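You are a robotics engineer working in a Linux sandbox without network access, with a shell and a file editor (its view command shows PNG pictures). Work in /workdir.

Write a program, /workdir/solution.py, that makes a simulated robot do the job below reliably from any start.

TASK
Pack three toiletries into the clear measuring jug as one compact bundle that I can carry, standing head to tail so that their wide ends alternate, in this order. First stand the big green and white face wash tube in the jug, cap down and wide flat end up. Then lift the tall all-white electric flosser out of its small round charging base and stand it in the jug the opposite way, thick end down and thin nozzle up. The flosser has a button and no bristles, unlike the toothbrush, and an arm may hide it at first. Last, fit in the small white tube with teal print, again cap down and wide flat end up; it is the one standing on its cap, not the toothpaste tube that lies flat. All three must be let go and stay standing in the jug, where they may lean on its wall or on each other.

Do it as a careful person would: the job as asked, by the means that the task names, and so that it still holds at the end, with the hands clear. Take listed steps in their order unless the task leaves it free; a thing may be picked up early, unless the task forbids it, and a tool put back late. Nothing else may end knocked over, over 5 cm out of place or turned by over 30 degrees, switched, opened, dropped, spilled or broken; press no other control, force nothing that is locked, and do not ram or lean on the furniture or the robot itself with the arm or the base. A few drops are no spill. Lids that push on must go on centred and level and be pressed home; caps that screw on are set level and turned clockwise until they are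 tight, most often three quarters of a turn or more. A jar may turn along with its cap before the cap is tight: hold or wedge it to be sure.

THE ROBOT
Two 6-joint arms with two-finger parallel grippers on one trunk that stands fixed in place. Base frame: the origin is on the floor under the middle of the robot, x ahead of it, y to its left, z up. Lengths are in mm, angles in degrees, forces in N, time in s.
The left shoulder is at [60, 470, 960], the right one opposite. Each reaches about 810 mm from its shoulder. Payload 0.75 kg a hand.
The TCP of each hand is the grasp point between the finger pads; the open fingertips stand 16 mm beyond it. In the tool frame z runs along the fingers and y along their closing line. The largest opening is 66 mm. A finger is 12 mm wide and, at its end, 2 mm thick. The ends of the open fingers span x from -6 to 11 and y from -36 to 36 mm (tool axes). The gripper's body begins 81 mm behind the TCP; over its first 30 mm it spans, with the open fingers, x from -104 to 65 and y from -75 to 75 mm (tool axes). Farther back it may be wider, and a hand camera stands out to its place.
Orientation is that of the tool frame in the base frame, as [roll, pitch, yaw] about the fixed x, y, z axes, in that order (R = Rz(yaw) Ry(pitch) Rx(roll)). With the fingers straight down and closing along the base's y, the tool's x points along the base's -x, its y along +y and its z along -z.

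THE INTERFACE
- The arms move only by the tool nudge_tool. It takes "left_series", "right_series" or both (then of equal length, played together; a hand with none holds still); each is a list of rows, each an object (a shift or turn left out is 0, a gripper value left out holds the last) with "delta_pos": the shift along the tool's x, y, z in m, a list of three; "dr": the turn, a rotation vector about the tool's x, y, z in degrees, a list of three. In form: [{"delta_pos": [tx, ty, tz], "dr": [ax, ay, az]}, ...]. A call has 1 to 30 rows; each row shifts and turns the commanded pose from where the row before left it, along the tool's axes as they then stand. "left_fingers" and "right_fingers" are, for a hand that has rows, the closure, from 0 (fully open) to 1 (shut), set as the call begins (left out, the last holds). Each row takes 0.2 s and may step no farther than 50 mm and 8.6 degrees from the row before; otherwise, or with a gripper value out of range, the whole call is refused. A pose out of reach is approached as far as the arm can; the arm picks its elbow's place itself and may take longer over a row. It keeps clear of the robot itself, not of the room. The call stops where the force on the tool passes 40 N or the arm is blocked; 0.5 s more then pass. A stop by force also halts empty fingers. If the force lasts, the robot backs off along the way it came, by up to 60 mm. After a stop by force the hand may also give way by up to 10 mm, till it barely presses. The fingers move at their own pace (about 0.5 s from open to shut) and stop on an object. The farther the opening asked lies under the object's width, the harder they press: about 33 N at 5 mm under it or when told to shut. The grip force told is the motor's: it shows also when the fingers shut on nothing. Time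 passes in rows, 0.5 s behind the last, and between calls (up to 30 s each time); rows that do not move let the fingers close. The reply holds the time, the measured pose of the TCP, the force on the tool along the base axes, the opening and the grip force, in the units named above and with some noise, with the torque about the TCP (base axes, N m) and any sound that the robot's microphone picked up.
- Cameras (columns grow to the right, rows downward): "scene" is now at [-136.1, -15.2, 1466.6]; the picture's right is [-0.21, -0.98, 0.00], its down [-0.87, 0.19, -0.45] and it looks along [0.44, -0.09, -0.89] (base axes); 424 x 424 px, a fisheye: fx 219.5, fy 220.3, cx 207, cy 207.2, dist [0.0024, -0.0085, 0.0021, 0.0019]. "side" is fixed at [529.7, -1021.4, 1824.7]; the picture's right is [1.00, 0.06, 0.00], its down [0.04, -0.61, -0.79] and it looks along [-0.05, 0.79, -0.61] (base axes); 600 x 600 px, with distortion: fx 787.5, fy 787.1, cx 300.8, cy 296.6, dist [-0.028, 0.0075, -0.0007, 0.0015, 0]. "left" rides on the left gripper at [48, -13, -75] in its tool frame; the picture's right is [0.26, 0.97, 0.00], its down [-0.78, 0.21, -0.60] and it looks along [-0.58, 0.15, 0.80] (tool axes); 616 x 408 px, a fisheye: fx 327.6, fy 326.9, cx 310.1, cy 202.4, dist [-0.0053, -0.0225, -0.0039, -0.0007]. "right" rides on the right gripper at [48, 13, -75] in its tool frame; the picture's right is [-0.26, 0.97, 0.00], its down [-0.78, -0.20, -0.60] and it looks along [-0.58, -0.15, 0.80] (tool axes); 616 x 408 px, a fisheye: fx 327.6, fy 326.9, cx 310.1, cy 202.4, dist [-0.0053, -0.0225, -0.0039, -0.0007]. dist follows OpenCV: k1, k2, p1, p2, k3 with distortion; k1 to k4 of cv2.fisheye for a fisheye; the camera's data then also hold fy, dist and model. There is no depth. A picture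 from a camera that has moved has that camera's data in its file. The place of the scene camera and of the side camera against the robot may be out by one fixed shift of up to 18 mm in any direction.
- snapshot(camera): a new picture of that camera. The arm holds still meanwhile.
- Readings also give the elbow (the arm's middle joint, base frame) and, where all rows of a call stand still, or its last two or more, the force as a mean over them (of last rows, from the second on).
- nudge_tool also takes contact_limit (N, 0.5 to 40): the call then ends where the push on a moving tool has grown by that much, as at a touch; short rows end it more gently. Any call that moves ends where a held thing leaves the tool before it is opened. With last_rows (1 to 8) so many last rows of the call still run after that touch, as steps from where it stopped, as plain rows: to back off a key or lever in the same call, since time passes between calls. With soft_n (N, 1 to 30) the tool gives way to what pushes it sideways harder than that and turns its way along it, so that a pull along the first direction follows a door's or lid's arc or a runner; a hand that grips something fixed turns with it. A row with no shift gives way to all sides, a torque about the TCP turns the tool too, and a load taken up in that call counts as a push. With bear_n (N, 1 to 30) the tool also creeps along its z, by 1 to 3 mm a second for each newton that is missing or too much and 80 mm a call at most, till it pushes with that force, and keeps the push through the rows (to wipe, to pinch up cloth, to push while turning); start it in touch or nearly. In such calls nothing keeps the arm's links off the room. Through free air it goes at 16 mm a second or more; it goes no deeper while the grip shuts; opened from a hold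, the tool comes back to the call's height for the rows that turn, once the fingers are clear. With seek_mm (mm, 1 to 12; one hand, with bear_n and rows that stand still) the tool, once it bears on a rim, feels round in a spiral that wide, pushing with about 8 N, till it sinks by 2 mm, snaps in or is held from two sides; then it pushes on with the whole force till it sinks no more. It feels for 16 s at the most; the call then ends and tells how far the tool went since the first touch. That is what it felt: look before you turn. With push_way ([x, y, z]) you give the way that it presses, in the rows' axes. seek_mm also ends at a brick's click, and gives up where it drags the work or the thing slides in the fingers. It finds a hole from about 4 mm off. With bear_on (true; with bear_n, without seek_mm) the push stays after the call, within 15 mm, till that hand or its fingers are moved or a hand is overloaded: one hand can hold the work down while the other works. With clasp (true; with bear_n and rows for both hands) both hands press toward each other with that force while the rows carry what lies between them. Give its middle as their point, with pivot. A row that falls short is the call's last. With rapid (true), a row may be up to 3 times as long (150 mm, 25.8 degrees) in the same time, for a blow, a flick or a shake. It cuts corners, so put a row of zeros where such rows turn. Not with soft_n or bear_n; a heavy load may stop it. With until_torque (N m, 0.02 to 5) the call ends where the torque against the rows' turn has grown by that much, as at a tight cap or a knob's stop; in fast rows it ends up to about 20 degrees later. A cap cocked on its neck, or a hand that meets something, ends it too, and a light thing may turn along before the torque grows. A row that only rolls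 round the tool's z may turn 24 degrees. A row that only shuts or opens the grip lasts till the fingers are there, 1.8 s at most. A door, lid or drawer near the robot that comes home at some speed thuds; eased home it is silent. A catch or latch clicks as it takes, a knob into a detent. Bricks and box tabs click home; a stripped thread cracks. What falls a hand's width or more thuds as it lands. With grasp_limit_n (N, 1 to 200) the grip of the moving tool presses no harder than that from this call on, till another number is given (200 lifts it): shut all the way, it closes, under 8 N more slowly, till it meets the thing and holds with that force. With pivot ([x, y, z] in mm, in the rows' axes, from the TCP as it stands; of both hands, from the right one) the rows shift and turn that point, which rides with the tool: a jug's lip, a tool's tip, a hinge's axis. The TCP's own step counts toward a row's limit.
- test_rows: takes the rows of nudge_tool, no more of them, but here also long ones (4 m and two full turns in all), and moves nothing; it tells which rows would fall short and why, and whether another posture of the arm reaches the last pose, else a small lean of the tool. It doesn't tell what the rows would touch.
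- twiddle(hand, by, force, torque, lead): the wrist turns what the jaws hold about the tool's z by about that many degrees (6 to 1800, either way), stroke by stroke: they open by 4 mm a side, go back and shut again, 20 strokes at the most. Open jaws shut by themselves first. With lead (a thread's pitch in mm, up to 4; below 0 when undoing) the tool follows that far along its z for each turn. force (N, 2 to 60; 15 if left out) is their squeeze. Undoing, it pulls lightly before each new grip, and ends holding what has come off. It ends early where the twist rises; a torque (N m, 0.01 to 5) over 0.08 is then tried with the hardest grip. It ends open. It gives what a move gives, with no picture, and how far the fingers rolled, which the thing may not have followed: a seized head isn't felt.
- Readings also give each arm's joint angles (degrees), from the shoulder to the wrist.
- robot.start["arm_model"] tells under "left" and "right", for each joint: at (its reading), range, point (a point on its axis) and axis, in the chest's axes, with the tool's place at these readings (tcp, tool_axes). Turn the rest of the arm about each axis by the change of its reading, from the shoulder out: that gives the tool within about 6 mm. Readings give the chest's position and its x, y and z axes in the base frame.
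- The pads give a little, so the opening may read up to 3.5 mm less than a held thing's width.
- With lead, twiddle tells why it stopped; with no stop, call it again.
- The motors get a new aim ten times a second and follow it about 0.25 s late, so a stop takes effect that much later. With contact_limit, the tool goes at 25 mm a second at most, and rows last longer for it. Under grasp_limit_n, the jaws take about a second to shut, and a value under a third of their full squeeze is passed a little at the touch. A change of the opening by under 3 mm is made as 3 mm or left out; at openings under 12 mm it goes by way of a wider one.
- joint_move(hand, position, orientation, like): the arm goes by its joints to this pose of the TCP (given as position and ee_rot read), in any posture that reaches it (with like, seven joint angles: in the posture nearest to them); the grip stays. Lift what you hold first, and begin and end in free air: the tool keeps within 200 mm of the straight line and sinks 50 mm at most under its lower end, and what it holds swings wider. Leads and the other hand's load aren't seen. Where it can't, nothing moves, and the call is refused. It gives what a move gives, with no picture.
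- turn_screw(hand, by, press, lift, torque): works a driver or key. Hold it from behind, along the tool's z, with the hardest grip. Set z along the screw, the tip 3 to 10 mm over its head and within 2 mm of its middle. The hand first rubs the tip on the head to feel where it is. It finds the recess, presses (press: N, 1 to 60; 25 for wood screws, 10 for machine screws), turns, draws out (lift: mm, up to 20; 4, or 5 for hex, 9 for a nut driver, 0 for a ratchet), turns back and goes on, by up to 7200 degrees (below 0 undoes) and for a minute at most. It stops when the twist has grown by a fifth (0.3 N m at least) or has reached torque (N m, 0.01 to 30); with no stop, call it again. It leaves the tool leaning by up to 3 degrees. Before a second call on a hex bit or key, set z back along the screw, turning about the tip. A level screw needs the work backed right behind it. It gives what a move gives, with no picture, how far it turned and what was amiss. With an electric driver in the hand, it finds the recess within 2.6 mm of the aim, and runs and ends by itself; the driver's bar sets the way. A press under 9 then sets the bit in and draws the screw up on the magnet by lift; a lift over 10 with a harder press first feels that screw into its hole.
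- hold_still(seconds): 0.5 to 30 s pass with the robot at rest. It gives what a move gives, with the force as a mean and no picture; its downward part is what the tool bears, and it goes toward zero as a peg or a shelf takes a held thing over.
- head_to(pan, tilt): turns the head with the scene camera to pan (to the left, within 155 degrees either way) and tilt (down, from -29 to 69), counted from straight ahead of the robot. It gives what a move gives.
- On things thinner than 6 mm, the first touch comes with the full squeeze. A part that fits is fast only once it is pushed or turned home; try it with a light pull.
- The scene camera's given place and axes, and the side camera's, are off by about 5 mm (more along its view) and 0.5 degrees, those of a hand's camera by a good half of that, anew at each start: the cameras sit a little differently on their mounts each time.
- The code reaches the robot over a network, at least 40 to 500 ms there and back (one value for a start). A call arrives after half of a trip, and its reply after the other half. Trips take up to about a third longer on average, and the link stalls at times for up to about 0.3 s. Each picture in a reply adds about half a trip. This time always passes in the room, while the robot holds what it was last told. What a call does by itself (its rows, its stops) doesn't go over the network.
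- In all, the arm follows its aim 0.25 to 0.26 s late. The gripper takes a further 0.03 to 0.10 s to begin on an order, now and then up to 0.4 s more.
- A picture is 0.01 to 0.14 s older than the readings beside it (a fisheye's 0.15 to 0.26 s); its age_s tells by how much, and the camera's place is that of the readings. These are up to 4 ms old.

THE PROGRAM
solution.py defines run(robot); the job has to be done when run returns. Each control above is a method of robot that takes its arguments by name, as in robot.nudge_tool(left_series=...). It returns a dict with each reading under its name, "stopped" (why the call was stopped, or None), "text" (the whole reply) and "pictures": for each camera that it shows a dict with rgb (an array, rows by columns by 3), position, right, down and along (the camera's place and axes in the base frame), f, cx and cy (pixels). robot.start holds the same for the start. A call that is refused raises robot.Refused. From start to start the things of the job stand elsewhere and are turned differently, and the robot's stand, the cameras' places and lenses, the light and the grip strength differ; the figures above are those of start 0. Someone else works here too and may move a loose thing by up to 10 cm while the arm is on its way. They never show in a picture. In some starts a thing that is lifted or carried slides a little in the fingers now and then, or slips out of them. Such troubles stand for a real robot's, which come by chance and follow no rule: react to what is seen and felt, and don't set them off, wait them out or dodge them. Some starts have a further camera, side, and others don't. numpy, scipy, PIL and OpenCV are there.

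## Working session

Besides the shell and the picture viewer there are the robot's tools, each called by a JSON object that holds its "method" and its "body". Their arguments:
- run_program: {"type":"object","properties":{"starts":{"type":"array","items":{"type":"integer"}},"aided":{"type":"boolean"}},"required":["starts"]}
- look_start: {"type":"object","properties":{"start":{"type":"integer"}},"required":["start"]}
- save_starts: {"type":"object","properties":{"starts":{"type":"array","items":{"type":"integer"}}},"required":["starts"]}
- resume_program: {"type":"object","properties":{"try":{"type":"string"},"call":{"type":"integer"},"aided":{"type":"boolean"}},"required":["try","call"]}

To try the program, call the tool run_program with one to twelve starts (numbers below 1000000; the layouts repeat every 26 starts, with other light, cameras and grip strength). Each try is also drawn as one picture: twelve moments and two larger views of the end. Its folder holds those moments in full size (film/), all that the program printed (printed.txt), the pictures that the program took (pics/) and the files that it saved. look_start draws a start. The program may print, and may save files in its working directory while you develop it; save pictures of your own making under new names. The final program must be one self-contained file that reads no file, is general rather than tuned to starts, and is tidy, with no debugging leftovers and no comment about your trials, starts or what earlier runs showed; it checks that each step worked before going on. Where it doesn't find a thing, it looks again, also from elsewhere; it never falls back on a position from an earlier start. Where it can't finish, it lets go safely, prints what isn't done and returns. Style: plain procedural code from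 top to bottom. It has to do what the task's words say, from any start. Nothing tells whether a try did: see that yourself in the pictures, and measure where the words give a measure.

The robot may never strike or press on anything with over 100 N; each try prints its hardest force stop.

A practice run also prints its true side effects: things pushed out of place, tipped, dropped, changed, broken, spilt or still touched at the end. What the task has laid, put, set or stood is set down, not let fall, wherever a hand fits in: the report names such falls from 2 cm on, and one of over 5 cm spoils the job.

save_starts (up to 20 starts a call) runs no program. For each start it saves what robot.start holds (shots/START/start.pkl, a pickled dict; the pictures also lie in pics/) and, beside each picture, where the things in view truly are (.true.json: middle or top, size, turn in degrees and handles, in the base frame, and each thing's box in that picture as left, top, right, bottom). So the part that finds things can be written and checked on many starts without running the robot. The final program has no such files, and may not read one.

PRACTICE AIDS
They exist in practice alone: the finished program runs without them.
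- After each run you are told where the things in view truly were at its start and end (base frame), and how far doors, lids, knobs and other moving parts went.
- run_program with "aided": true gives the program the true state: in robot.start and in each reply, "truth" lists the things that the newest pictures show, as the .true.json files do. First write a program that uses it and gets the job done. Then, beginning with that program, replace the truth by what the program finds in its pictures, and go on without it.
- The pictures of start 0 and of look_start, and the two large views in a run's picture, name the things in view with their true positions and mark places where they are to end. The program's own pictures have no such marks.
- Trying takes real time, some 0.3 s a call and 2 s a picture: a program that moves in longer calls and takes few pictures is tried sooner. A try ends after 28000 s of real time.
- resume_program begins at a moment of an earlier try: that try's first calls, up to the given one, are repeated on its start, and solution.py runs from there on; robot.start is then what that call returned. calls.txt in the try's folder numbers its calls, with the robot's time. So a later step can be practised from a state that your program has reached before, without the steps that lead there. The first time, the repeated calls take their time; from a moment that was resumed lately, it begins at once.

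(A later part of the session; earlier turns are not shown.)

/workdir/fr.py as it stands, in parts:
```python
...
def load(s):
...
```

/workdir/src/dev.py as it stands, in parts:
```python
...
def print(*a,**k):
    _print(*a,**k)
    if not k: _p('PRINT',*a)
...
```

```bash
cd /workdir && cat src/c_see.py
```

```text
# ---------------------------------------------------------------- the things

# Each thing's frame has its origin in the middle of its foot and z along its axis; x runs along
# a tube's flat end or toward the jug's handle. A profile lists height, half width, half thickness.
PROFILE = {
    "face wash": np.array([[0, 18.5, 18.5], [22, 18.5, 18.5], [26, 19.5, 19.5], [133, 30.5, 1.5], [140, 31, 1]]),
    "small tube": np.array([[0, 12, 12], [18, 12, 12], [21, 13, 13], [106, 19.5, 1.3], [112, 20, 1]]),
    "flosser": np.array([[0, 15.5, 15.5], [90, 15.2, 15.2], [158, 13.5, 13.5], [164, 10, 10], [169, 5, 5],
                         [212, 3, 3], [237, 2.5, 2.5]]),
    "jug": np.array([[0, 47, 47], [145, 59.7, 59.7]]),
}
TUBES = ("face wash", "small tube")
JUG_FLOOR = 4.0
JUG_HANDLE = np.array([[58, 0, 130], [84, 0, 132], [96, 0, 120], [96, 0, 45]], float)
JUG_SPOUT = 72.0
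FLOSSER_SEAT = 17.0


def height_of(name):
    return PROFILE[name][-1, 0]


def section(name, heights):
    """Half width and half thickness of a thing at these heights."""
    return [np.interp(heights, PROFILE[name][:, 0], PROFILE[name][:, column]) for column in (1, 2)]


def placed(pose, points):
    """Points of a thing's frame in the base frame; poses and points may both be many."""
    return pose[0][..., None, :] + points @ np.swapaxes(pose[1], -1, -2)


# ---------------------------------------------------------------- finding things

def add_evidence(job, view):
    """Add maps of edge direction and of colour to a view; they are blank where the fingers hide it."""
    colour = np.sqrt(view["rgb"].astype(np.float32))
    seen = job[view["hand"]]["unhidden"].astype(np.float32)
    smooth = cv2.GaussianBlur(colour, (0, 0), 1.0)
    across, down = (cv2.Sobel(smooth, -1, dx, 1 - dx, scale=1 / 8) for dx in (1, 0))
    xx, xy, yy = (cv2.GaussianBlur(np.mean(product, axis=2), (0, 0), 1.0)
                  for product in (across * across, across * down, down * down))
    strength = xx + yy
    scale = seen / (0.6 * strength + 0.4 * cv2.dilate(strength, np.ones((5, 5))) + 0.04 ** 2)
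    view["edges"] = np.dstack([(xx - yy) * scale, 2 * xy * scale])
    white = np.median(colour[(seen > 0) & (colour.sum(axis=2) > np.median(colour[seen > 0].sum(axis=1)))], axis=0)
    red, green, blue = np.moveaxis(cv2.GaussianBlur(colour / white, (0, 0), 0.7), 2, 0)
    view["face wash"] = seen * np.clip(np.minimum(green - red + 0.01, green - blue - 0.01) / 0.06, 0, 1)
    teal = np.minimum(green - red, blue - red - 0.6 * np.maximum(green - blue, 0))
    view["small tube"] = seen * np.clip((teal - 0.005) / 0.06, 0, 1)
    for name in TUBES:
        patches = cv2.morphologyEx(view[name], cv2.MORPH_TOPHAT, np.ones((61, 61)))
        view[name + " marks"] = cv2.dilate(patches, np.ones((5, 5)))
    view["seen"] = seen
    return view


def sample(picture, columns, rows):
    shape = columns.shape
    values = cv2.remap(picture, columns.reshape(len(columns), -1), rows.reshape(len(rows), -1), cv2.INTER_LINEAR)
    return values.reshape(shape + picture.shape[2:])


def along_edges(view, pose, line):
    """Summed agreement of a view's edges with a line of points, and the count of its pieces in sight."""
    columns, rows = project(view, placed(pose, line))
    dx, dy = np.diff(columns), np.diff(rows)
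    middle = columns[:, :-1] + dx / 2, rows[:, :-1] + dy / 2
    edges, square = sample(view["edges"], *middle), dx * dx + dy * dy + 1e-6
    weight = np.minimum(np.sqrt(square) / 8, 1)
    agree = ((dy * dy - dx * dx) * edges[..., 0] - 2 * dx * dy * edges[..., 1]) / square
    return np.array([np.sum(weight * agree, axis=1), np.sum(weight * sample(view["seen"], *middle), axis=1)])


def coloured(view, pose, name, inside, outside):
    """Summed excess of a thing's colour at the points `inside` over that at their points `outside`."""
    pixels = project(view, placed(pose, inside))
    around = np.mean([sample(view[name], *project(view, placed(pose, points))) for points in outside], axis=0)
    seen = sample(view["seen"], *pixels)
    return np.array([np.sum(sample(view[name], *pixels) - seen * around, axis=1), np.sum(seen, axis=1)])


def arc(radius, height, middle, spread, count):
    angles = np.radians(np.asarray(middle)[..., None] + np.linspace(-spread, spread, count))
    return np.stack([radius * np.cos(angles), radius * np.sin(angles), height + 0 * angles], axis=-1)


def outline(name, toward, heights):
    """The two side lines of a thing's outline, seen from the bearing `toward` of its frame."""
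    wide, thick = section(name, heights)
    x, y = (part(np.radians(toward + 90))[:, None] for part in (np.cos, np.sin))
    size = np.hypot(wide * x, thick * y)
    return [np.stack([side * wide ** 2 * x / size, side * thick ** 2 * y / size, heights + 0 * x], axis=-1)
            for side in (1, -1)]


def agreement(view, name, pose):
    """How well a view shows the thing at each of many poses: the score, and the most it could be."""
    toward = bearing(apply(np.swapaxes(pose[1], -1, -2), view["place"] - pose[0]))
    top, foot = height_of(name), PROFILE[name][0, 1]
    lines = outline(name, toward, np.linspace(4, top - 8, 31 if name == "flosser" else 13))
    if name == "jug":
        lines += [arc(PROFILE[name][-1, 1], top, 0, 150, 31), arc(foot, 1, toward, 80, 13)]
        lines += [arc(foot - 2, JUG_FLOOR, toward + 180, 70, 7)]
        return sum(along_edges(view, pose, line) for line in lines)
    if name == "flosser":
        return sum(along_edges(view, pose, line) for line in lines)
    half = PROFILE[name][-1, 1]
    strip = np.outer(np.linspace(2 - half, half - 2, 12), [1, 0, 0]) + (top - 2.5) * UP
    lines += [strip[::2], arc(foot, 0, toward, 70, 5)]
    total = sum(along_edges(view, pose, line) for line in lines)
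    facing = np.minimum(np.abs(np.sin(np.radians(toward))) * 3, 1)
    total += 2 * facing * coloured(view, pose, name, strip, [strip + 7 * UP, strip - 6 * UP])
    ends = strip[[0, -1]]
    total += 2 * facing * coloured(view, pose, name, ends, [ends + [[-5, 0, 0], [5, 0, 0]]])
    if name == "face wash":
        beside = outline(name, toward, np.array([8.0, 16.0] * 3))
        beside = np.concatenate([points[:, :3] for points in beside], axis=1)
        total += 2 * coloured(view, pose, name, beside * [0.8, 0.8, 1], [beside * [1.25, 1.25, 1]])
    return total


def standing(values):
    """Poses from rows of x, y, z, turn about the upright, and lean toward x and y."""
    leans = np.column_stack([-values[:, 5], values[:, 4], 0 * values[:, 5]])
    return values[:, :3], turn(leans) @ about(2, values[:, 3])


def minimise(cost, guess, spread, rounds=12, size=200):
    """Search for the row of numbers with the least cost, by drawing ever closer round the best ones."""
    random = np.random.default_rng(0)
    trials = np.atleast_2d(guess)
    steps = random.normal(size=(size, trials.shape[1])) * spread
    for _ in range(rounds):
        trials = np.r_[trials, trials[random.integers(len(trials), size=size)] + steps]
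        costs = cost(trials)
        order = np.argsort(costs)[:size // 8]
        trials, least = trials[order], costs[order[0]]
        first, second = random.integers(len(trials), size=(2, size))
        spread = 0.7 * np.asarray(spread)
        steps = 0.7 * (trials[first] - trials[second]) + random.normal(size=steps.shape) * spread
    return trials[0], least


def best_fit(cost, trials, spread):
    """The row with the least cost that is found round the best few of many trial rows."""
    costs = np.concatenate([cost(part) for part in np.array_split(trials, len(trials) // 4000 + 1)])
    fits = []
    for _ in range(4):
        seed = trials[np.argmin(costs)]
        costs[length((trials - seed) * [1, 1, 0, 0, 2, 2]) < 15] = np.inf
        fits.append(minimise(cost, seed, spread, 8, 120))
    return min(fits, key=lambda fit: fit[1])[0]


def score_of(views, name, pose):
    return sum(agreement(view, name, pose) for view in views)


def share_seen(views, name, pose):
    """How much of what the views should show of a thing at this pose they do show."""
    score, most = score_of(views, name, (pose[0][None], pose[1][None]))[:, 0]
    return score / (most + 10)


def one_pose(poses):
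    return poses[0][0], poses[1][0]


def locate(name, views, low, high, base):
    """The pose that fits best of an upright thing with its foot at height `base` between two corners."""
    grid = np.stack(np.meshgrid(np.arange(low[0], high[0], 4.0), np.arange(low[1], high[1], 4.0)), axis=-1)
    trials = np.zeros((grid.size // 2, 6))
    trials[:, :2], trials[:, 2] = grid.reshape(-1, 2), base
    if name in TUBES:
        marks = trials[:, None, :3] + np.outer([20, height_of(name) - 2.5], UP)
        hint = sum(sample(view[name + " marks"], *project(view, marks)).sum(axis=1) for view in views)
        trials = np.repeat(trials[np.argsort(-hint)[:400]], 15, axis=0)
        trials[:, 3] = 12 * (np.arange(len(trials)) % 15)
    best = best_fit(lambda rows: -score_of(views, name, standing(rows))[0], trials, [3, 3, 0, 8 * (name in TUBES), 0, 0])
    if name == "jug":
        best[3] = handle_bearing(views, best)
    return one_pose(standing(best[None]))


def locate_in_jug(name, views, jug, expected):
    """The pose that fits best of a thing that stands or leans in the jug, if in doubt near the expected one."""
    radius, top = PROFILE[name][0, 1], min(height_of(name), height_of("jug"))
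    rim = np.array([[x, 0, top] for x in (-1, 1)]) * [section(name, top)[0] - section(name, top)[1], 1, 1]
    floor_room, rim_room = section("jug", np.array([0, top]))[0] - [radius, section(name, top)[1]]

    def poses(rows):
        foot, axes = standing(rows)
        return foot + np.outer(JUG_FLOOR + radius * length(axes[:, :2, 2]), UP), axes

    def cost(rows):
        pose = poses(rows)
        beyond = np.maximum(length(rows[:, :2] - jug[:2]) - floor_room, 0)
        beyond += np.maximum(length(placed(pose, rim)[..., :2] - jug[:2]).max(axis=1) - rim_room, 0)
        shift = length((rows - known) * [1, 1, 0, 0.3, 2, 2])
        return beyond ** 2 / 3 + 4 * np.log1p(shift / 8) - score_of(views, name, pose)[0]

    spot = expected[0] if length(expected[0][:2] - jug[:2]) < floor_room + 10 else jug
    known = np.r_[spot[:2], jug[2], bearing(expected[1][:, 0]), np.degrees(np.arcsin(expected[1][:2, 2]))]
    random = np.random.default_rng(0)
    scatter = np.array([[3, 3, 0, 6, 2, 2], [8, 8, 0, 25, 6, 6], [22, 22, 0, 60, 18, 18]])
    trials = known + random.normal(size=(30000, 6)) * np.repeat(scatter, [500, 4500, 25000], axis=0)
    tops = trials[:, :2] + top * np.sin(np.radians(trials[:, 4:]))
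    trials = trials[(length(trials[:, :2] - jug[:2]) < floor_room + 3) & (length(tops - jug[:2]) < rim_room + 3)]
    return one_pose(poses(best_fit(cost, np.r_[known[None], trials], [2, 2, 0, 6 * (name in TUBES), 1.5, 1.5])[None]))


def handle_bearing(views, jug):
    """The bearing of the jug's handle, from the edges of the handle and of the spout opposite it."""
    trials = np.tile(jug, (90, 1))
    trials[:, 3] = np.arange(90) * 4
    top = height_of("jug")
    lines = [np.linspace([-50, side * 33, top], [-JUG_SPOUT, 0, top], 6) for side in (1, -1)]
    for side, (out, up) in itertools.product((-7, 7), ((101, 137), (93, 129))):
        lines += [np.linspace([62, side, up], [out - 12, side, up], 4),
                  np.linspace([out, side, up - 14], [out - 4, side, 45], 9)]
    weights = [2, 2] + [0.5] * 8
    score = sum(weight * along_edges(view, standing(trials), line)[0]
                for view in views for weight, line in zip(weights, lines))
    return trials[np.argmax(score), 3]
```

```bash
cd /workdir && cat src/d_plan.py
```

```text
# ---------------------------------------------------------------- clearance

# A stance is the row x, y, z, heading, dip of a hand whose fingers close level.
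# A grip is the triple: the thing's name, the grasp point in its frame, the hand's dip at which it is upright.
UPPER_ARM, FOREARM, WRIST_TO_TIP = 306.0, 300.0, 200.0
FINGER = np.array([[12, -1, 11, 4], [0, -7, 13, 8], [-13, -13, 16, 13], [-26, -18, 20, 18],
                   [-40, -24, 25, 22], [-58, -31, 26, 25]], float)
BODY = np.array([[x, y, -97, 20] for x in (-20, 11) for y in (-57, -28, 0, 28, 57)]
                + [[-80, 0, -105, 30], [-52, 0, -107, 22], [43, 0, -95, 22], [0, 0, -140, 38], [0, 0, -195, 38]], float)


def pose_of(stance):
    return stance[..., :3], pointing(stance[..., 3], stance[..., 4])


def stance_of(pose):
    heading = wrapped(bearing(pose[1][:, 1]) - 90)
    ahead, _, up = about(2, -heading) @ pose[1][:, 2]
    return np.r_[pose[0], heading, np.degrees(np.arctan2(-up, ahead))]


def backed(stance, distance, lift=0.0):
    """The stance drawn back along the fingers, and lifted."""
    moved = np.array(stance, float)
    moved[..., :3] += lift * UP - distance * pose_of(moved)[1][..., 2]
    return moved


def held_pose(stance, grip):
    axes = about(2, stance[..., 3]) @ about(1, stance[..., 4] - grip[2])
    return stance[..., :3] - apply(axes, grip[1]), axes


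def hand_balls(opening):
    """Balls (x, y, z, radius) in the tool's axes that make up the hand."""
    balls = []
    for (z, low, high, thickness), side in itertools.product(FINGER, (1, -1)):
        radius = 6 + max(-z, 0) / 10
        balls += [[x, side * (opening / 2 + thickness - radius), z, radius] for x in {low + radius, high - radius}]
    return np.r_[balls, BODY]


def thing_balls(name):
    """Balls in a thing's frame that make it up. Only those round its foot stand out to its surface."""
    heights = np.arange(16, height_of(name), 17.0)
    balls = [np.r_[point, 3] for point in arc(PROFILE[name][0, 1] - 3, 3, 0, 157.5, 8)]
    for z, wide, thick in zip(heights, *section(name, heights)):
        radius = max(thick, 6) - 2
        reach = max(wide - 2 - radius, 0)
        balls += [[x, 0, z, radius] for x in ({-reach, 0, reach} if reach > 4 else {0})]
    return np.array(balls)


def gap_to(name, pose, points):
    """Distances from points to a thing, or to the "mouth" of the jug for a hand that works in it.

    Deep in the mouth, where a touch does no harm, the wall counts less.
    """
    shape = "jug" if name == "mouth" else name
    x, y, z = np.moveaxis((points - pose[0][..., None, :]) @ pose[1], -1, 0)
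    wide, thick = section(shape, z)
    above = z - height_of(shape)
    beside = np.hypot(np.maximum(np.abs(x) - wide + thick, 0), y) - thick
    if name == "mouth":
        above = above + 0.7 * np.maximum(beside - 8, 0)
        beside = -beside - 1.5 + np.clip(-above / 6 - 2, 0, 7)
    gap = np.hypot(np.maximum(beside, 0), np.maximum(above, 0)) + np.minimum(np.maximum(beside, above), 0)
    if shape == "jug":
        handle = np.sqrt((x - np.clip(x, 66, 93)) ** 2 + y ** 2 + (z - np.clip(z, 45, 128)) ** 2) - 9
        spout = np.sqrt((x + JUG_SPOUT - 7) ** 2 + y ** 2 + (z - height_of(shape) + 7) ** 2) - 7
        gap = np.minimum(gap, np.minimum(np.where(x > 60, handle, np.inf), spout))
    return gap


def shortfall(gap, wanted):
    """A cost for gaps under the wanted one, and more for overlaps, over the stances of a way (last axis)."""
    lack = np.maximum(1 - gap / wanted, 0) ** 2 + np.maximum(0.5 - gap / 4, 0) ** 2
    return lack.max(axis=-1) + lack.mean(axis=-1)


def dislike(value, mild, most):
    """A cost that grows gently on the scale `mild` and steeply from `most` on."""
    return (value / mild) ** 2 + (value / most) ** 8


def strain(job, hand, stances):
    """A cost for ways that come near the end of the arm's reach, or straighten or fold its wrist."""
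    position, axes = pose_of(stances)
    wrist = position - WRIST_TO_TIP * axes[..., 2] - job[hand]["points"][1]
    span = length(wrist)
    bend = np.arccos(np.clip((span ** 2 + FOREARM ** 2 - UPPER_ARM ** 2) / (2 * span * FOREARM), -1, 1))
    slope = np.degrees(np.arcsin(wrist[..., 2] / span) - bend)
    forearm = pointing(bearing(wrist), -slope)[..., 2]
    pitch = np.degrees(np.arccos(np.clip(np.sum(forearm * axes[..., 2], axis=-1), -1, 1)))
    twist = np.abs(wrapped(stances[..., 3] - bearing(wrist)))
    return (shortfall(598 - span, 7) + 0.05 * shortfall(598 - span, 40) + shortfall(span - 230, 40)
            + 0.5 * shortfall(pitch - 5, 15) + shortfall(124 - pitch, 8) + shortfall(150 - twist, 30))


def risk(job, hand, stances, opening, things, margin, grip=None, floor=45.0):
    """A cost for each way (stances along the last axis but one) that passes closer than `margin` to anything."""
    balls = hand_balls(opening)
    parts = [(placed(pose_of(stances), balls[:, :3]), balls[:, 3], 45.0, margin)]
    if grip:
        balls = thing_balls(grip[0])
        parts.append((placed(held_pose(stances, grip), balls[:, :3]), balls[:, 3], floor, margin + 4))
    other = where(job, OTHER[hand])
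    cost = strain(job, hand, stances)
    for points, radii, lowest, wanted in parts:
        x, z = points[..., 0], points[..., 2] - job["counter"]
        crowd = np.minimum(np.maximum(job["crowded from"] - x, z - 140), job["crowded from"] + 60 - x)
        gaps = [z - lowest, crowd, length(points - other[0] + 90 * other[1][:, 2]) - 120]
        gaps += [gap_to(name, pose, points) for name, pose in things.items() if not grip or name != grip[0]]
        cost = cost + sum(shortfall(np.min(gap - radii, axis=-1), wanted) for gap in gaps)
    return cost


def line_of(start, end, count):
    """`count` stances from `start` to `end`, both included; there may be many of each."""
    return np.moveaxis(np.linspace(start, end, count), 0, -2)


# ---------------------------------------------------------------- planning

# A plan for one thing is the row: its spot in the jug (x, y), the hand's heading there, its dip,
# the thing's lean as it enters, the shift (x, y) of its foot as it enters, the height of the foot
# over the jug's floor at the release, the hand's heading at the grasp, the thing's lean at the release,
# the height on the thing of the grasp point.
ORDER = ("face wash", "flosser", "small tube")
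GRASP_HEIGHT = {"face wash": 125.0, "flosser": 184.0, "small tube": 100.0}
HELD_OPENING = {"face wash": 11.0, "flosser": 7.0, "small tube": 8.0}
RELEASE_OPENING = {"face wash": 25.0, "flosser": 32.0, "small tube": 18.0}
GRASP_OPENING, RETREAT = 44.0, 60.0
FLOSSER_HEADING, FLOSSER_DIP = -15.0, 20.0
PLAN_SPREAD = np.array([4, 4, 20, 8, 7, 7, 7, 4, 8, 2, 2.0])


def grasp_stance(job, name, plans):
    foot, axes = job["things"][name]
    return np.column_stack([foot + plans[:, 10:11] * axes[:, 2], plans[:, 8], plans[:, 3]])


def grip_on(job, name):
    """The grip in which a thing is held, or None."""
    grips = [job[hand]["grip"] for hand in HANDS]
    return next((grip for grip in grips if grip and grip[0] == name), None)


def way_in(job, name, plans):
    """The stances, from over the jug down to the release, that put a thing on its spot, and the grip."""
    grip = grip_on(job, name) or (name, plans[:, None, 10:11] * UP, plans[:, 3:4])
    heading, dip, lean = plans[:, 2:5].T
    over = height_of("jug") + 16 + PROFILE[name][0, 1] * np.abs(np.sin(np.radians(lean)))
    start = np.column_stack([plans[:, :2] + plans[:, 5:7], over, heading, dip - lean])
    end = np.column_stack([plans[:, :2], JUG_FLOOR + np.abs(plans[:, 7]), heading, dip - plans[:, 9]])
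    stances = line_of(start, end, 9)
    stances[..., :3] += job["things"]["jug"][0] + stances[..., :3] - held_pose(stances, grip)[0]
    return stances, grip


def plan_cost(job, name, hand, plans, things):
    """A cost for each plan to put a thing in among `things`, with its grasp unless it is held already."""
    cost, others = 0.0, {key: pose for key, pose in things.items() if key != name}
    if name in TUBES and not grip_on(job, name):
        grasp = grasp_stance(job, name, plans)
        stances = np.stack([backed(grasp, 60), backed(grasp, 30), grasp, backed(grasp, 0, 25)], axis=1)
        skew = wrapped(plans[:, 8] - bearing(job["things"][name][1][:, 0]), 180)
        cost = risk(job, hand, stances, GRASP_OPENING, others, 18) + dislike(skew, 35, 27)
        cost += dislike(plans[:, 3] - 57, 90, 35) + dislike(plans[:, 10] - GRASP_HEIGHT[name], 9, 7)
    others["mouth"] = others.pop("jug")
    stances, grip = way_in(job, name, plans)
    leaving = np.stack([backed(stances[:, -1], distance) for distance in (0, RETREAT / 2, RETREAT)], axis=1)
    cost += risk(job, hand, stances, HELD_OPENING[name], others, 11, grip, -100)
    cost += 0.3 * risk(job, hand, leaving, RELEASE_OPENING[name], others, 8)
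    room = PROFILE["jug"][0, 1] - PROFILE[name][0, 1] - 1.5 - length(plans[:, :2])
    cost += np.maximum(1 - room / 4, 0) ** 2 / 3
    drop = np.abs(plans[:, 7])
    cost += (drop / 20) ** 2 + (np.maximum(drop - 14, 0) / 6) ** 2
    return cost + dislike(plans[:, 4], 60, 40) + dislike(plans[:, 9], 12, 7)


def joint_cost(job, hands, plans, counted):
    """The cost of the plans (one row or many for each thing) for the things `counted`."""
    things, cost = dict(job["things"]), 0.0
    count = max(len(plan) for plan in plans.values())
    for name, plan in plans.items():
        plan = np.broadcast_to(plan, (count, len(PLAN_SPREAD)))
        if name in counted:
            cost = cost + plan_cost(job, name, hands[name], plan, things)
        foot = things["jug"][0] + np.column_stack([plan[:, :2], np.full(count, JUG_FLOOR)])
        things[name] = foot[:, None], about(2, plan[:, None, 2])
    return cost


def improved(job, hands, plans, name, spread, counted, effort=(7, 64)):
    """The plans with the one for `name` made better, and the cost of those `counted`."""
    if name == "flosser" or grip_on(job, name):
        spread = spread * ~np.isin(np.arange(len(spread)), (3, 8, 10))
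    plan, cost = minimise(lambda trials: joint_cost(job, hands, {**plans, name: trials}, counted),
                          plans[name], spread, *effort)
    return {**plans, name: plan[None]}, cost


def first_plan(job, name, hand):
    """The cost and the plan with which a hand would put a thing alone in the middle of the jug."""
    heading = bearing(job["things"]["jug"][0] - job[hand]["points"][1])
    foot, axes = job["things"][name]
    outward = bearing(foot - job[hand]["points"][1])
    grasp = outward + wrapped(bearing(axes[:, 0]) - outward, 180)
    dip = FLOSSER_DIP if name == "flosser" else 60
    if grip_on(job, name):
        dip = grip_on(job, name)[2]
    found = []
    for flip in (0, 180 * np.sign(outward - grasp)):
        plans = {name: np.array([[0, 0, heading, dip, 5, 0, 0, 0, grasp + flip, 0, GRASP_HEIGHT[name]]])}
        plans, cost = improved(job, {name: hand}, plans, name, PLAN_SPREAD * (np.arange(len(PLAN_SPREAD)) > 1), [name])
        found.append((cost, hand, plans[name]))
    return min(found, key=lambda option: option[0])


def polished(job, hands, plans, rounds):
    names = list(plans)
    for repeat in range(rounds):
        for name in reversed(names):
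            plans, cost = improved(job, hands, plans, name, PLAN_SPREAD / (1 + repeat), names[names.index(name):], (9, 80))
    return cost, plans


def plan_packing(job, names):
    """Choose a hand and a plan for each of the things still to be packed, so that all get room."""
    hands, alone = {}, {}
    for name in names:
        options = HANDS
        if grip_on(job, name):
            options = [job["hands"][name]]
        elif name == "flosser":
            options = [min(HANDS, key=lambda hand: length(job["things"][name][0] - job[hand]["points"][1]))]
        _, hands[name], alone[name] = min((first_plan(job, name, hand) for hand in options), key=lambda o: o[0])
    ring = {"face wash": (20, 0), "flosser": (24, 135), "small tube": (25, 240)}
    found = []
    for start, way in itertools.product(range(0, 360, 40), (1, -1)):
        plans, total = {name: alone[name].copy() for name in names}, 0.0
        for name in names:
            radius, angle = ring[name]
            plans[name][0, :2] = radius * about(2, start + way * angle)[:2, 0]
        for name in names:
            plans, cost = improved(job, hands, plans, name, PLAN_SPREAD * np.where(np.arange(len(PLAN_SPREAD)) < 2, 0.3, 1), [name])
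            total += cost
        found.append((total, plans))
    found = [polished(job, hands, plans, 2) for _, plans in sorted(found, key=lambda option: option[0])[:3]]
    cost, plans = min(found, key=lambda option: option[0])
    return hands, plans, cost
```

```bash
cd /workdir && cat src/e_act.py src/dev.py
```

```text
# ---------------------------------------------------------------- moving

REST = np.array([280, 450, 1180, 0, 65.0])


class Setback(Exception):
    """A step hasn't worked; the message tells why."""


def mirrored(stance, hand):
    return stance * [1, SIDE[hand], 1, SIDE[hand], 1]


def outward(job, hand, point):
    return bearing(point - job[hand]["points"][1])


def untwisted(job, hand, stance):
    """The stance with its heading counted the short way round from the arm's own direction."""
    heading = outward(job, hand, stance[:3])
    return np.r_[stance[:3], heading + wrapped(stance[3] - heading), stance[4]]


def stance_now(job, hand):
    return untwisted(job, hand, stance_of(where(job, hand)))


def follow(job, hand, stances, step=30.0):
    """Move through stances, checking that nothing stops the arm and that a held thing stays held."""
    arm = job[hand]
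    stopped = drive(job, hand, [pose_of(stance) for stance in stances], step)
    if arm["grip"] and arm["opening"] < 1:
        arm["grip"] = None
        raise Setback("it has slipped out of the fingers")
    if stopped:
        raise Setback(f"the {hand} arm was stopped: {stopped}")


def settle(job, hand, stance, tolerance=2.0, tries=4):
    """Work off what the soft joints leave between the hand and a stance."""
    for _ in range(tries):
        position, axes = where(job, hand)
        if max(length(position - stance[:3]), 2 * length(turn_between(axes, pose_of(stance)[1]))) < tolerance:
            break
        follow(job, hand, [stance], 10)


def travel(job, hand, goal):
    """Go to a stance by a way that keeps the hand, and what it holds, clear of the things."""
    arm = job[hand]
    start, goal = stance_now(job, hand), untwisted(job, hand, goal)
    straight = np.linspace(start, goal, 4)

    def ways(bends):
        corners = np.tile(straight, (len(bends), 1, 1))
        corners[:, 1:3] += bends.reshape(-1, 2, 5)
        return np.concatenate([line_of(corners[:, k], corners[:, k + 1], 7)[:, 1:] for k in range(3)], axis=1)

    def cost(bends):
        stances = ways(bends)
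        steps = length(np.diff(stances, axis=1, prepend=np.tile(start, (len(bends), 1, 1))) * [1, 1, 1, 2, 2])
        pieces = stances.reshape(len(bends), 6, 3, 5)
        near = risk(job, hand, pieces, arm["opening"], job["things"], 28, arm["grip"], 55).sum(axis=1)
        return near + steps.sum(axis=1) / 1500 + np.sum(steps ** 2, axis=1) / 30000

    bends, _ = minimise(cost, np.zeros(10), np.tile([45, 45, 45, 10, 10], 2), 10, 120)
    follow(job, hand, ways(bends[None])[0], 30)


# ---------------------------------------------------------------- looking

SURVEY = np.array([[250, 0, 1135, 0, 65], [250, 150, 1160, -15, 80], [230, 260, 1130, -35, 60],
                   [230, 300, 1150, 5, 55], [350, 300, 1160, -65, 80], [420, 380, 1140, -70, 50],
                   [380, 440, 1170, -15, 45]], float)
FRONT, BACK = ((200, -480), (640, 320)), ((560, 100), (880, 620))
SURE = 0.3


def picture(job, hand):
    return add_evidence(job, photograph(job, hand))


def look(job, hand, target, heading, dip, distance, shunned=None):
    """Take a picture of a point from about the given side, slant and distance, away from shunned stances."""
    camera = np.array([48, -13 * SIDE[hand], -75])
    sight = unit(np.array([-0.47, 0.08 * SIDE[hand], 0.88]))

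    def stances(rows):
        offset = apply(pointing(rows[:, 0], rows[:, 1]), camera + rows[:, 2:] * sight)
        return np.column_stack([target - offset, rows[:, :2]])

    def cost(rows):
        near = risk(job, hand, stances(rows)[:, None], WIDEST, job["things"], 30)
        if shunned is not None:
            near += shortfall(length(backed(stances(rows), 90)[:, None, :3] - backed(shunned, 90)[:, :3]) - 210, 60)
        return near + np.sum(((rows - [heading, dip, distance]) / [50, 40, 200]) ** 2, axis=1)

    best, _ = minimise(cost, [heading, dip, distance], [25, 10, 50], 8, 100)
    travel(job, hand, stances(best[None])[0])
    return picture(job, hand)


def middle_of(job, name):
    foot, axes = job["things"][name]
    return foot + axes[:, 2] * height_of(name) / 2


def foot_level(job, name):
    return job["counter"] + (FLOSSER_SEAT if name == "flosser" else 0)


def survey(job):
    """Photograph the counter with both hands and calibrate the arms from those pictures."""
    views = []
    follow(job, "right", [mirrored(REST, "right")])
    for hand in HANDS:
        for stance in SURVEY:
            follow(job, hand, [mirrored(stance, hand)])
            views.append(photograph(job, hand))
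        follow(job, hand, [mirrored(REST, hand)])
    calibrate(job, views)
    return [add_evidence(job, view) for view in views]


def find(job, name, views):
    """Search the views for a thing that stands upright, and note its pose if it is seen for sure."""
    pose = locate(name, views, *(BACK if name == "flosser" else FRONT), foot_level(job, name))
    seen = share_seen(views, name, pose) > SURE
    if seen:
        job["things"][name] = pose
        if name != "flosser":
            job["crowded from"] = max(job["crowded from"], pose[0][0] + 70)
    return seen


def confirm(job, name, views, tolerance):
    """Check in the last of the views that a thing is still in its place; return its pose by all of them."""
    foot, level = job["things"][name][0], foot_level(job, name)
    here, around = (locate(name, views[-1:], foot - reach, foot + reach, level) for reach in (2, 130))
    shares = [share_seen(views[-1:], name, pose) for pose in (here, around)]
    if length(here[0] - foot) > tolerance or shares[0] < max(shares[1] - 0.1, SURE / 2):
        raise Setback(f"the {name} is no longer where it was")
    return locate(name, views, here[0] - 2, here[0] + 2, level)


def fit_contents(job, views, names):
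    """Note how these things stand in the jug. Returns the share seen of the last."""
    for name in names:
        job["things"][name] = locate_in_jug(name, views, job["things"]["jug"][0], job["things"][name])
    return share_seen(views, name, job["things"][name])


def measure_grip(job, hand, view):
    """Correct a grip by how the held thing shows in the other hand's view."""
    name, point, dip = job[hand]["grip"]
    known, spread = np.r_[point, dip], np.array([2, 0.5, 3, 3])
    stance = stance_now(job, hand)

    def cost(rows):
        pose = held_pose(np.tile(stance, (len(rows), 1)), (name, rows[:, :3], rows[:, 3]))
        return 1.5 * np.log1p(((rows - known) / spread) ** 2).sum(axis=1) - score_of([view], name, pose)[0]

    trials = known + np.random.default_rng(0).normal(size=(3000, 4)) * spread * [2, 1, 3, 3]
    best, _ = minimise(cost, np.r_[known[None], trials], spread / 2, 8, 120)
    job[hand]["grip"] = name, best[:3], best[3]
    job["plans"][name][0, 3] = best[3]


# ---------------------------------------------------------------- picking and packing

def grasp(job, hand, name, views):
    """From just before a thing: check its place, close in on it and grip it."""
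    plan = job["plans"][name]
    views = views + [picture(job, hand)]
    job["things"][name] = confirm(job, name, views, 12)
    stance = grasp_stance(job, name, plan)[0]
    set_fingers(job, hand, GRASP_OPENING)
    follow(job, hand, [backed(stance, 35)], 15)
    settle(job, hand, backed(stance, 35), 4)
    follow(job, hand, [stance], 12)
    settle(job, hand, stance)
    set_fingers(job, hand, 0)
    if not 1 < job[hand]["opening"] < HELD_OPENING[name] + 8:
        raise Setback(f"the fingers have closed to {job[hand]['opening']} mm, which isn't a grip on it")
    stance = stance_now(job, hand)
    point = (stance[:3] - job["things"][name][0]) @ about(2, stance[3])
    job[hand]["grip"] = name, point * [1, 0, 1], stance[4]
    job["lifted"].add(name)
    plan[0, 3] = stance[4]
    return stance


def pick_tube(job, hand, name):
    plan = job["plans"][name]
    foot, axes = job["things"][name]
    crimp = foot + (height_of(name) - 25) * UP
    swing = 35 * np.sign(wrapped(outward(job, hand, crimp) - plan[0, 8]))
    views = [look(job, hand, crimp, plan[0, 8] + swing, plan[0, 3], 190)]
    job["things"][name] = confirm(job, name, views, 12)
    if abs(wrapped(bearing(job["things"][name][1][:, 0]) - bearing(axes[:, 0]), 180)) > 20:
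        raise Setback("it has been turned")
    travel(job, hand, backed(grasp_stance(job, name, plan)[0], 65))
    stance = grasp(job, hand, name, views)
    follow(job, hand, [backed(stance, 0, 40)], 15)


def pick_flosser(job, hand, name):
    plan = job["plans"][name]
    plan[0, [3, 8]] = FLOSSER_DIP, FLOSSER_HEADING
    stance = grasp_stance(job, name, plan)[0]
    ahead = np.r_[about(2, FLOSSER_HEADING)[:, 0], 0, 0]
    travel(job, hand, stance - 230 * ahead)
    views = []
    for offset in ([0, 70, 20, -12, 22], [0, 0, 0, 0, 12]):
        follow(job, hand, [stance - 130 * ahead + offset])
        views.append(picture(job, hand))
    job["things"][name] = confirm(job, name, views, 25)
    follow(job, hand, [backed(grasp_stance(job, name, plan)[0], 75)], 20)
    stance = grasp(job, hand, name, views)
    follow(job, hand, [backed(stance, 0, 25)], 6)
    settle(job, hand, backed(stance, 0, 25), 5)
    follow(job, hand, [backed(stance, 0, 28) - 110 * ahead, backed(stance, 0, 70) - 230 * ahead], 15)


def watch_jug(job, name):
    """Bring the free hand to where it sees the jug without being in the way, and check the jug's place."""
    hand, middle = OTHER[job["hands"][name]], middle_of(job, "jug")
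    plan = job["plans"][name]
    shunned = np.r_[way_in(job, name, plan)[0][0], grasp_stance(job, name, plan)]
    view = look(job, hand, middle + 45 * UP, outward(job, hand, middle), 58, 340, shunned)
    confirm(job, "jug", [view], 7)


def lower(job, hand, name):
    """Go down into the jug in stages, watched by the other hand, till the thing stands or meets something."""
    for first, last in ((1, 3), (3, 6), (6, 8), (8, 9)):
        if first in (3, 8):
            measure_grip(job, hand, picture(job, OTHER[hand]))
        stances = way_in(job, name, job["plans"][name])[0][0, first:last]
        follow(job, hand, stances, 6)
        if where(job, hand)[0][2] > stances[-1, 2] + 9:
            return
    settle(job, hand, stances[-1], 2.5, 1)


def put_in(job, hand, name):
    """Carry the held thing over the jug, check both there, lower it in and let go."""
    over = backed(way_in(job, name, job["plans"][name])[0][0, 0], 0, 10)
    travel(job, hand, over)
    view = picture(job, OTHER[hand])
    confirm(job, "jug", [view], 7)
    measure_grip(job, hand, view)
    job["plans"], _ = improved(job, job["hands"], job["plans"], name, PLAN_SPREAD / 4, list(job["plans"]))
    stances = way_in(job, name, job["plans"][name])[0][0]
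    settle(job, hand, stances[0], 3)
    lower(job, hand, name)
    stance = stance_now(job, hand)
    foot, _ = held_pose(stance, job[hand]["grip"])
    if foot[2] > job["counter"] + JUG_FLOOR + 32:
        follow(job, hand, [*stances[stances[:, 2] > stance[2]][::-1], over], 12)
        raise Setback("something was in its way into the jug")
    job[hand]["grip"] = None
    job["things"][name] = np.r_[foot[:2], job["counter"] + JUG_FLOOR], about(2, stance[3])
    set_fingers(job, hand, RELEASE_OPENING[name])
    follow(job, hand, [backed(stance, RETREAT)], 12)
    travel(job, hand, backed(stance, RETREAT + 40, 20))
    set_fingers(job, hand, WIDEST)


def inspect(job, hand, name):
    """Look into the jug with both hands, and check that the thing stands there."""
    foot, axes = job["things"]["jug"]
    middle = middle_of(job, "jug") + 30 * UP
    views = [look(job, hand, middle, stance_now(job, hand)[3], 85, 260), picture(job, OTHER[hand])]
    job["things"]["jug"] = confirm(job, "jug", views, 25)[0], axes
    if fit_contents(job, views, job["packed"] + [name]) < SURE:
        raise Setback("it doesn't show in the jug")
    job["packed"].append(name)
    del job["plans"][name]


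def pack(job, name):
    """Put one thing in the jug, or go on with that if it is held already."""
    hand = job["hands"][name]
    if not job[hand]["grip"]:
        travel(job, hand, mirrored(REST, hand))
    watch_jug(job, name)
    if not job[hand]["grip"]:
        (pick_tube if name in TUBES else pick_flosser)(job, hand, name)
    put_in(job, hand, name)
    inspect(job, hand, name)
    if job["plans"]:
        _, job["plans"] = polished(job, job["hands"], job["plans"], 2)


# ---------------------------------------------------------------- starting over after a setback

def withdraw(job):
    """Take the hands back from the things; a held thing stays held."""
    for hand in HANDS:
        stance = stance_now(job, hand)
        if not job[hand]["grip"] and job[hand]["opening"] < WIDEST - 5:
            set_fingers(job, hand, max(job[hand]["opening"], 30))
            follow(job, hand, [backed(stance, RETREAT)], 12)
            set_fingers(job, hand, WIDEST)
        travel(job, hand, backed(mirrored(REST, hand), 0, 40 * bool(job[hand]["grip"])))


def look_around(job, attempt):
    """New views of the counter from the free hands, at each attempt from other sides."""
    views = []
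    for hand in HANDS:
        if not job[hand]["grip"]:
            for x, y, swing in ((380, 130, 25), (400, -20, -20), (400, -150, 10)):
                target = np.array([x, y * SIDE[hand], job["counter"] + 60])
                swing = SIDE[hand] * (swing + 15 * np.sin(2.0 * attempt))
                views.append(look(job, hand, target, outward(job, hand, target) + swing, 68, 400))
            travel(job, hand, mirrored(REST, hand))
    return views


def take_stock(job, name, attempt):
    """Find the jug and the things anew, and plan what is left to do."""
    views = look_around(job, attempt)
    was = job["things"]["jug"][0]
    if not find(job, "jug", views):
        raise Setback("the jug can't be seen")
    for packed in job["packed"]:
        foot, axes = job["things"][packed]
        job["things"][packed] = foot + job["things"]["jug"][0] - was, axes
    if job["packed"]:
        fit_contents(job, views, job["packed"])
    if name in job["lifted"] and not grip_on(job, name):
        pose = locate_in_jug(name, views, job["things"]["jug"][0], job["things"][name])
        if share_seen(views, name, pose) > SURE:
            job["things"][name] = pose
            job["packed"].append(name)
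    left = [other for other in ORDER if other not in job["packed"]]
    for other in left:
        if other in TUBES and not grip_on(job, other) and not find(job, other, views) and other == name:
            raise Setback("it can't be seen")
    if left:
        job["hands"], job["plans"], _ = plan_packing(job, left)


def run(robot):
    job = {"robot": robot, "counter": 900.0, "crowded from": 540.0, "things": {}, "lifted": set(), "packed": []}
    for hand in HANDS:
        job[hand] = {"offsets": np.zeros(12), "trail": TRAIL.copy(), "rising": np.zeros(6, int), "grip": None}
    take_readings(job, robot.start)
    for hand in HANDS:
        reset_aim(job, hand)
    views = survey(job)
    for name in ("jug",) + ORDER:
        find(job, name, views)
    job["hands"], job["plans"], _ = plan_packing(job, ORDER)
    for name in ORDER:
        for attempt in range(4):
            try:
                if attempt:
                    withdraw(job)
                    take_stock(job, name, attempt)
                if name not in job["packed"]:
                    pack(job, name)
                break
            except Setback as reason:
                print(f"{name}: {reason}")
        else:
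            break
    withdraw(job)
    print("packed:", job["packed"])


# ===== DEV ONLY =====
import pickle, time, sys, traceback
np.set_printoptions(precision=1, suppress=True, linewidth=250)
_LOG=open('dev.txt','w'); _V=[]; _T={}; _J={}; _clock=[0]; _SEEN={}
_TN={'face wash':'face wash tube','small tube':'muscle gel tube','flosser':'power flosser','jug':'jug'}
def _p(*a): print(f'{_clock[0]:6.1f}',*a,file=_LOG,flush=True)
def _who():
    f=sys._getframe(2);o=[]
    while f and f.f_code.co_name!='run':
        if not f.f_code.co_name.startswith(('_','<')) and f.f_code.co_name not in('pack','follow','picture'): o.append(f.f_code.co_name)
        f=f.f_back
    return '/'.join(o[::-1])
def _rel(n):
    t=_T.get(_TN[n]);j=_T.get('jug')
    if not t or not j: return ''
    return f"{n[:4]} {np.array(t['centre'][:2])-j['top'][:2]} foot {t['foot_top_z'][0]:.0f} tilt {t['tilt']}"
class _Robot:
    def __init__(s,r): s.r=r;s.start=r.start;s.Refused=r.Refused;s._truth(r.start)
    def _truth(s,r):
        _T.update({t['name']:t for t in r.get('truth',[])})
        for t in r.get('truth',[]):
            c=np.array(t.get('centre',t.get('top',[0,0,0])));n=t['name']
            held=any(_J['job'][h]['grip'] and _TN[_J['job'][h]['grip'][0]]==n for h in HANDS) if 'job' in _J else False
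            if n in _SEEN and length(c-_SEEN[n])>3 and not held and n not in('measuring jug','wrapped bandage'): _p('  MOVED',n,_SEEN[n],'->',c,t.get('yaw'),t.get('tilt'))
            if n not in _SEEN or held or length(c-_SEEN[n])>3: _SEEN[n]=c
    def __getattr__(s,k):
        def _call(**a):
            r=getattr(s.r,k)(**a)
            if 'clock' in r: _clock[0]=r['clock'];_J['reply']=r
            s._truth(r)
            for w in ('heard','reach'):
                if w in r['text']: i=r['text'].index(w);_p('  TEXT',r['text'][max(0,i-10):i+90].replace('\n',' '))
            if r.get('stopped'): _p('  STOP',r['stopped'][:150])
            return r
        return _call
_drive,_photo,_fingers,_run,_cal,_pp,_find,_confirm,_mg,_fc,_pol,_print=drive,photograph,set_fingers,run,calibrate,plan_packing,find,confirm,measure_grip,fit_contents,polished,print
def drive(job,hand,poses,*a,**k):
    _J['job']=job;r=_drive(job,hand,poses,*a,**k);P=where(job,hand);g=job[hand]['grip'];w=_who()
    if not w.startswith('survey'):
        o=''
        if g: 
            f,ax=held_pose(stance_of(P),g);c=f+ax[:,2]*height_of(g[0])/2
            o=f"mine {c[:2]-job['things']['jug'][0][:2]} {f[2]-job['counter']+900:.0f} {np.degrees(np.arccos(ax[2,2])):.0f} | "+_rel(g[0])
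        _p(w[-28:],hand[0],stance_of(P).round(),'e',(P[0]-poses[-1][0]).round(),turn_between(poses[-1][1],P[1]).round(),'F',np.round(_J['reply'][hand+'_force']),'op',job[hand]['opening'],'q',np.round(_J['reply'][hand+'_joint angles'][3:]),o)
    return r
def set_fingers(job,hand,opening,**k):
    r=_fingers(job,hand,opening,**k);_p(_who(),hand[0],'fingers',round(opening),'->',job[hand]['opening'],_J['reply'][hand+'_grip_force']);return r
def photograph(job,hand):
    v=_photo(job,hand)
    _V.append((v,dict(who=_who(),clock=_clock[0],truth=dict(_T),things=dict(job['things']),grip={h:job[h]['grip'] for h in HANDS},pose={h:where(job,h) for h in HANDS},opening={h:job[h]['opening'] for h in HANDS})))
    if not _who().startswith('survey'): _p(_who(),'PHOTO',len(_V)-1,hand[0])
    return v
def _err(n,p):
    t=_T.get(_TN[n]);return f"err {p[0][:2]-t.get('top',t.get('centre'))[:2]} {wrapped(bearing(p[1][:,0])-t['yaw'],360 if n=='jug' else 180):.0f}" if t else ''
def find(job,name,views):
    r=_find(job,name,views);p=job['things'].get(name)
    _p('FIND',name,r,*([p[0].round(),f'{share_seen(views,name,p):.2f}',_err(name,p)] if p else []));return r
def confirm(job,name,views,tol):
    r=_confirm(job,name,views,tol);_p('CONFIRM',name,r[0]-job['things'][name][0],f'{share_seen(views[-1:],name,r):.2f}',_err(name,r));return r
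def measure_grip(job,hand,view):
    g=job[hand]['grip'];_mg(job,hand,view);h=job[hand]['grip'];_p('GRIP',g[0],np.r_[g[1],g[2]],'->',np.r_[h[1],h[2]],f"{share_seen([view],g[0],held_pose(stance_now(job,hand),h)):.2f}")
def fit_contents(job,views,names):
    r=_fc(job,views,names)
    for n in names:
        f,ax=job['things'][n];_p('INJUG',n,(f+ax[:,2]*height_of(n)/2-job['things']['jug'][0])[:2].round(),f'{np.degrees(np.arccos(ax[2,2])):.0f} {share_seen(views,n,(f,ax)):.2f} |',_rel(n))
    return r
def calibrate(job,views):
    r=_cal(job,views);_p('CAL',r,round(job['counter'],1),job['left']['offsets'],job['right']['offsets']);return r
def plan_packing(job,names):
    r=_pp(job,names);_p('PLAN',round(r[2],2))
    for n in r[1]: _p('   ',n,r[0][n],r[1][n][0].round())
    return r
def polished(job,hands,plans,rounds):
    r=_pol(job,hands,plans,rounds)
    if 'plan_packing' not in _who(): _p('POLISH',round(r[0],2),*[p[0].round() for p in r[1].values()])
    return r
def print(*a,**k):
    _print(*a,**k)
    if not k: _p('PRINT',*a)
def run(robot):
    t0=time.time()
    try: _run(_Robot(robot))
    except Exception: _p(traceback.format_exc());_print('EXC',traceback.format_exc()[-300:])
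    _p('END real',round(time.time()-t0))
    job=_J['job'];keep=('rgb','position','frame','axes','points','read','opening','hand','place','sight','f','fy','cx','cy','dist')
    pickle.dump(([({k:v[k] for k in keep},m) for v,m in _V],{k:v for k,v in job.items() if k not in('robot','reply')}),open('log.pkl','wb'))
```

View /workdir/start0/pics/000_side.png

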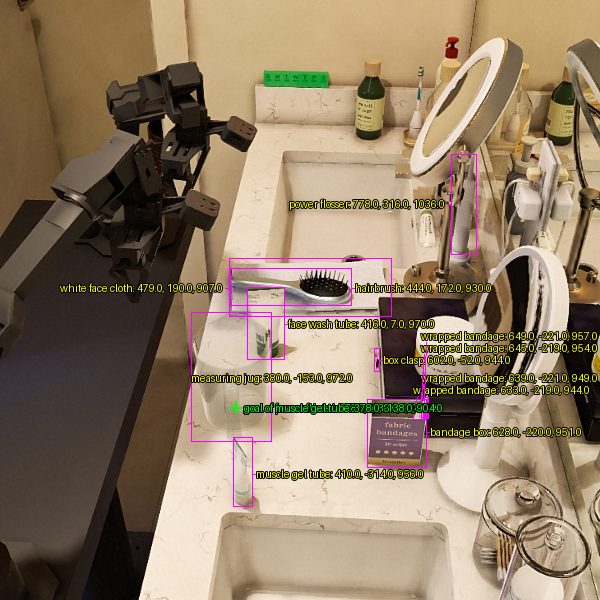

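```bash
cd /workdir && python3 - <<'E'
import json,glob
seen={}
for f in glob.glob('shots/0/pics/*.true.json'):
    d=json.load(open(f))
    for t in (d if isinstance(d,list) else d.get('things',[])):
        seen[t['name']]=(t.get('centre',t.get('top')),t.get('size'),t.get('yaw'))
for k,v in seen.items(): print(k,v)
E
cat ed.py show.py build.sh
```

```text
face wash tube ([416.0, 7.0, 970.0], [62.0, 40.0, 140.0], -170.0)
jug ([378.0, -138.0, 904.0], [72.0, 72.0], -84.0)
power flosser ([778.0, 316.0, 1036.0], [30.0, 30.0, 237.0], -78.0)
muscle gel tube ([410.0, -314.0, 956.0], [40.0, 26.0, 112.0], 122.0)
measuring jug ([380.0, -153.0, 972.0], [173.0, 120.0, 145.0], -84.0)
hairbrush ([444.0, 172.0, 930.0], [235.0, 66.0, 44.0], -7.0)
white face cloth ([479.0, 190.0, 907.0], None, None)
box clasp ([602.0, -52.0, 944.0], None, None)
bandage box ([628.0, -220.0, 951.0], [37.0, 78.0, 102.0], -90.0)
wrapped bandage ([649.0, -221.0, 957.0], None, None)
class F:
    def __init__(s,p): s.p=p;s.s=open(p).read()
    def rep(s,a,b):
        assert s.s.count(a)==1,(s.s.count(a),a);s.s=s.s.replace(a,b);return s
    def cut(s,a,b,new):
        i=s.s.index(a);j=s.s.index(b,i) if b else len(s.s);s.s=s.s[:i]+new+s.s[j:];return s
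    def __enter__(s): return s
    def __exit__(s,t,*a):
        if not t: open(s.p,'w').write(s.s)
import pickle,sys,numpy as np,cv2
exec(open('src/a_base.py').read());exec(open('src/b_cam.py').read());exec(open('src/c_see.py').read())
def draw(v,things,im=None,col=(255,0,0)):
    im=v['rgb'].copy() if im is None else im
    for n,p in things.items():
        P=(p[0][None],p[1][None]);toward=bearing(apply(np.swapaxes(P[1],-1,-2),v['place']-P[0]))
        L=outline(n,toward,np.linspace(0,height_of(n),20))+[arc(PROFILE[n][0,1],0,0,180,20)]
        if n=='jug': L+=[arc(59.7,145,0,180,30),JUG_HANDLE]
        for l in L:
            x,y=project(v,placed(P,l))
            for a,b in zip(x[0],y[0]): cv2.circle(im,(int(a),int(b)),1,col,-1)
    return im
def grid(ims,cols,out,scale=1):
    while len(ims)%cols: ims.append(ims[0]*0)
    g=np.vstack([np.hstack(ims[i:i+cols]) for i in range(0,len(ims),cols)])
    cv2.imwrite(out,cv2.resize(g,None,fx=scale,fy=scale,interpolation=cv2.INTER_AREA)[...,::-1])
if __name__=='__main__':
    V,job=pickle.load(open(f'runs/{sys.argv[1]}/log.pkl','rb'));a=sys.argv[2:];d='-d' in a;idx=[int(x) for x in a if x!='-d']
    grid([np.ascontiguousarray((draw(V[i][0],V[min(i+1,len(V)-1)][1]['things']) if d else V[i][0]['rgb'])[::-1,::-1]) for i in idx],2,'v/show.png')
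#!/bin/bash
cd /workdir; cat "$@" > solution.py; python3 -m py_compile solution.py
```

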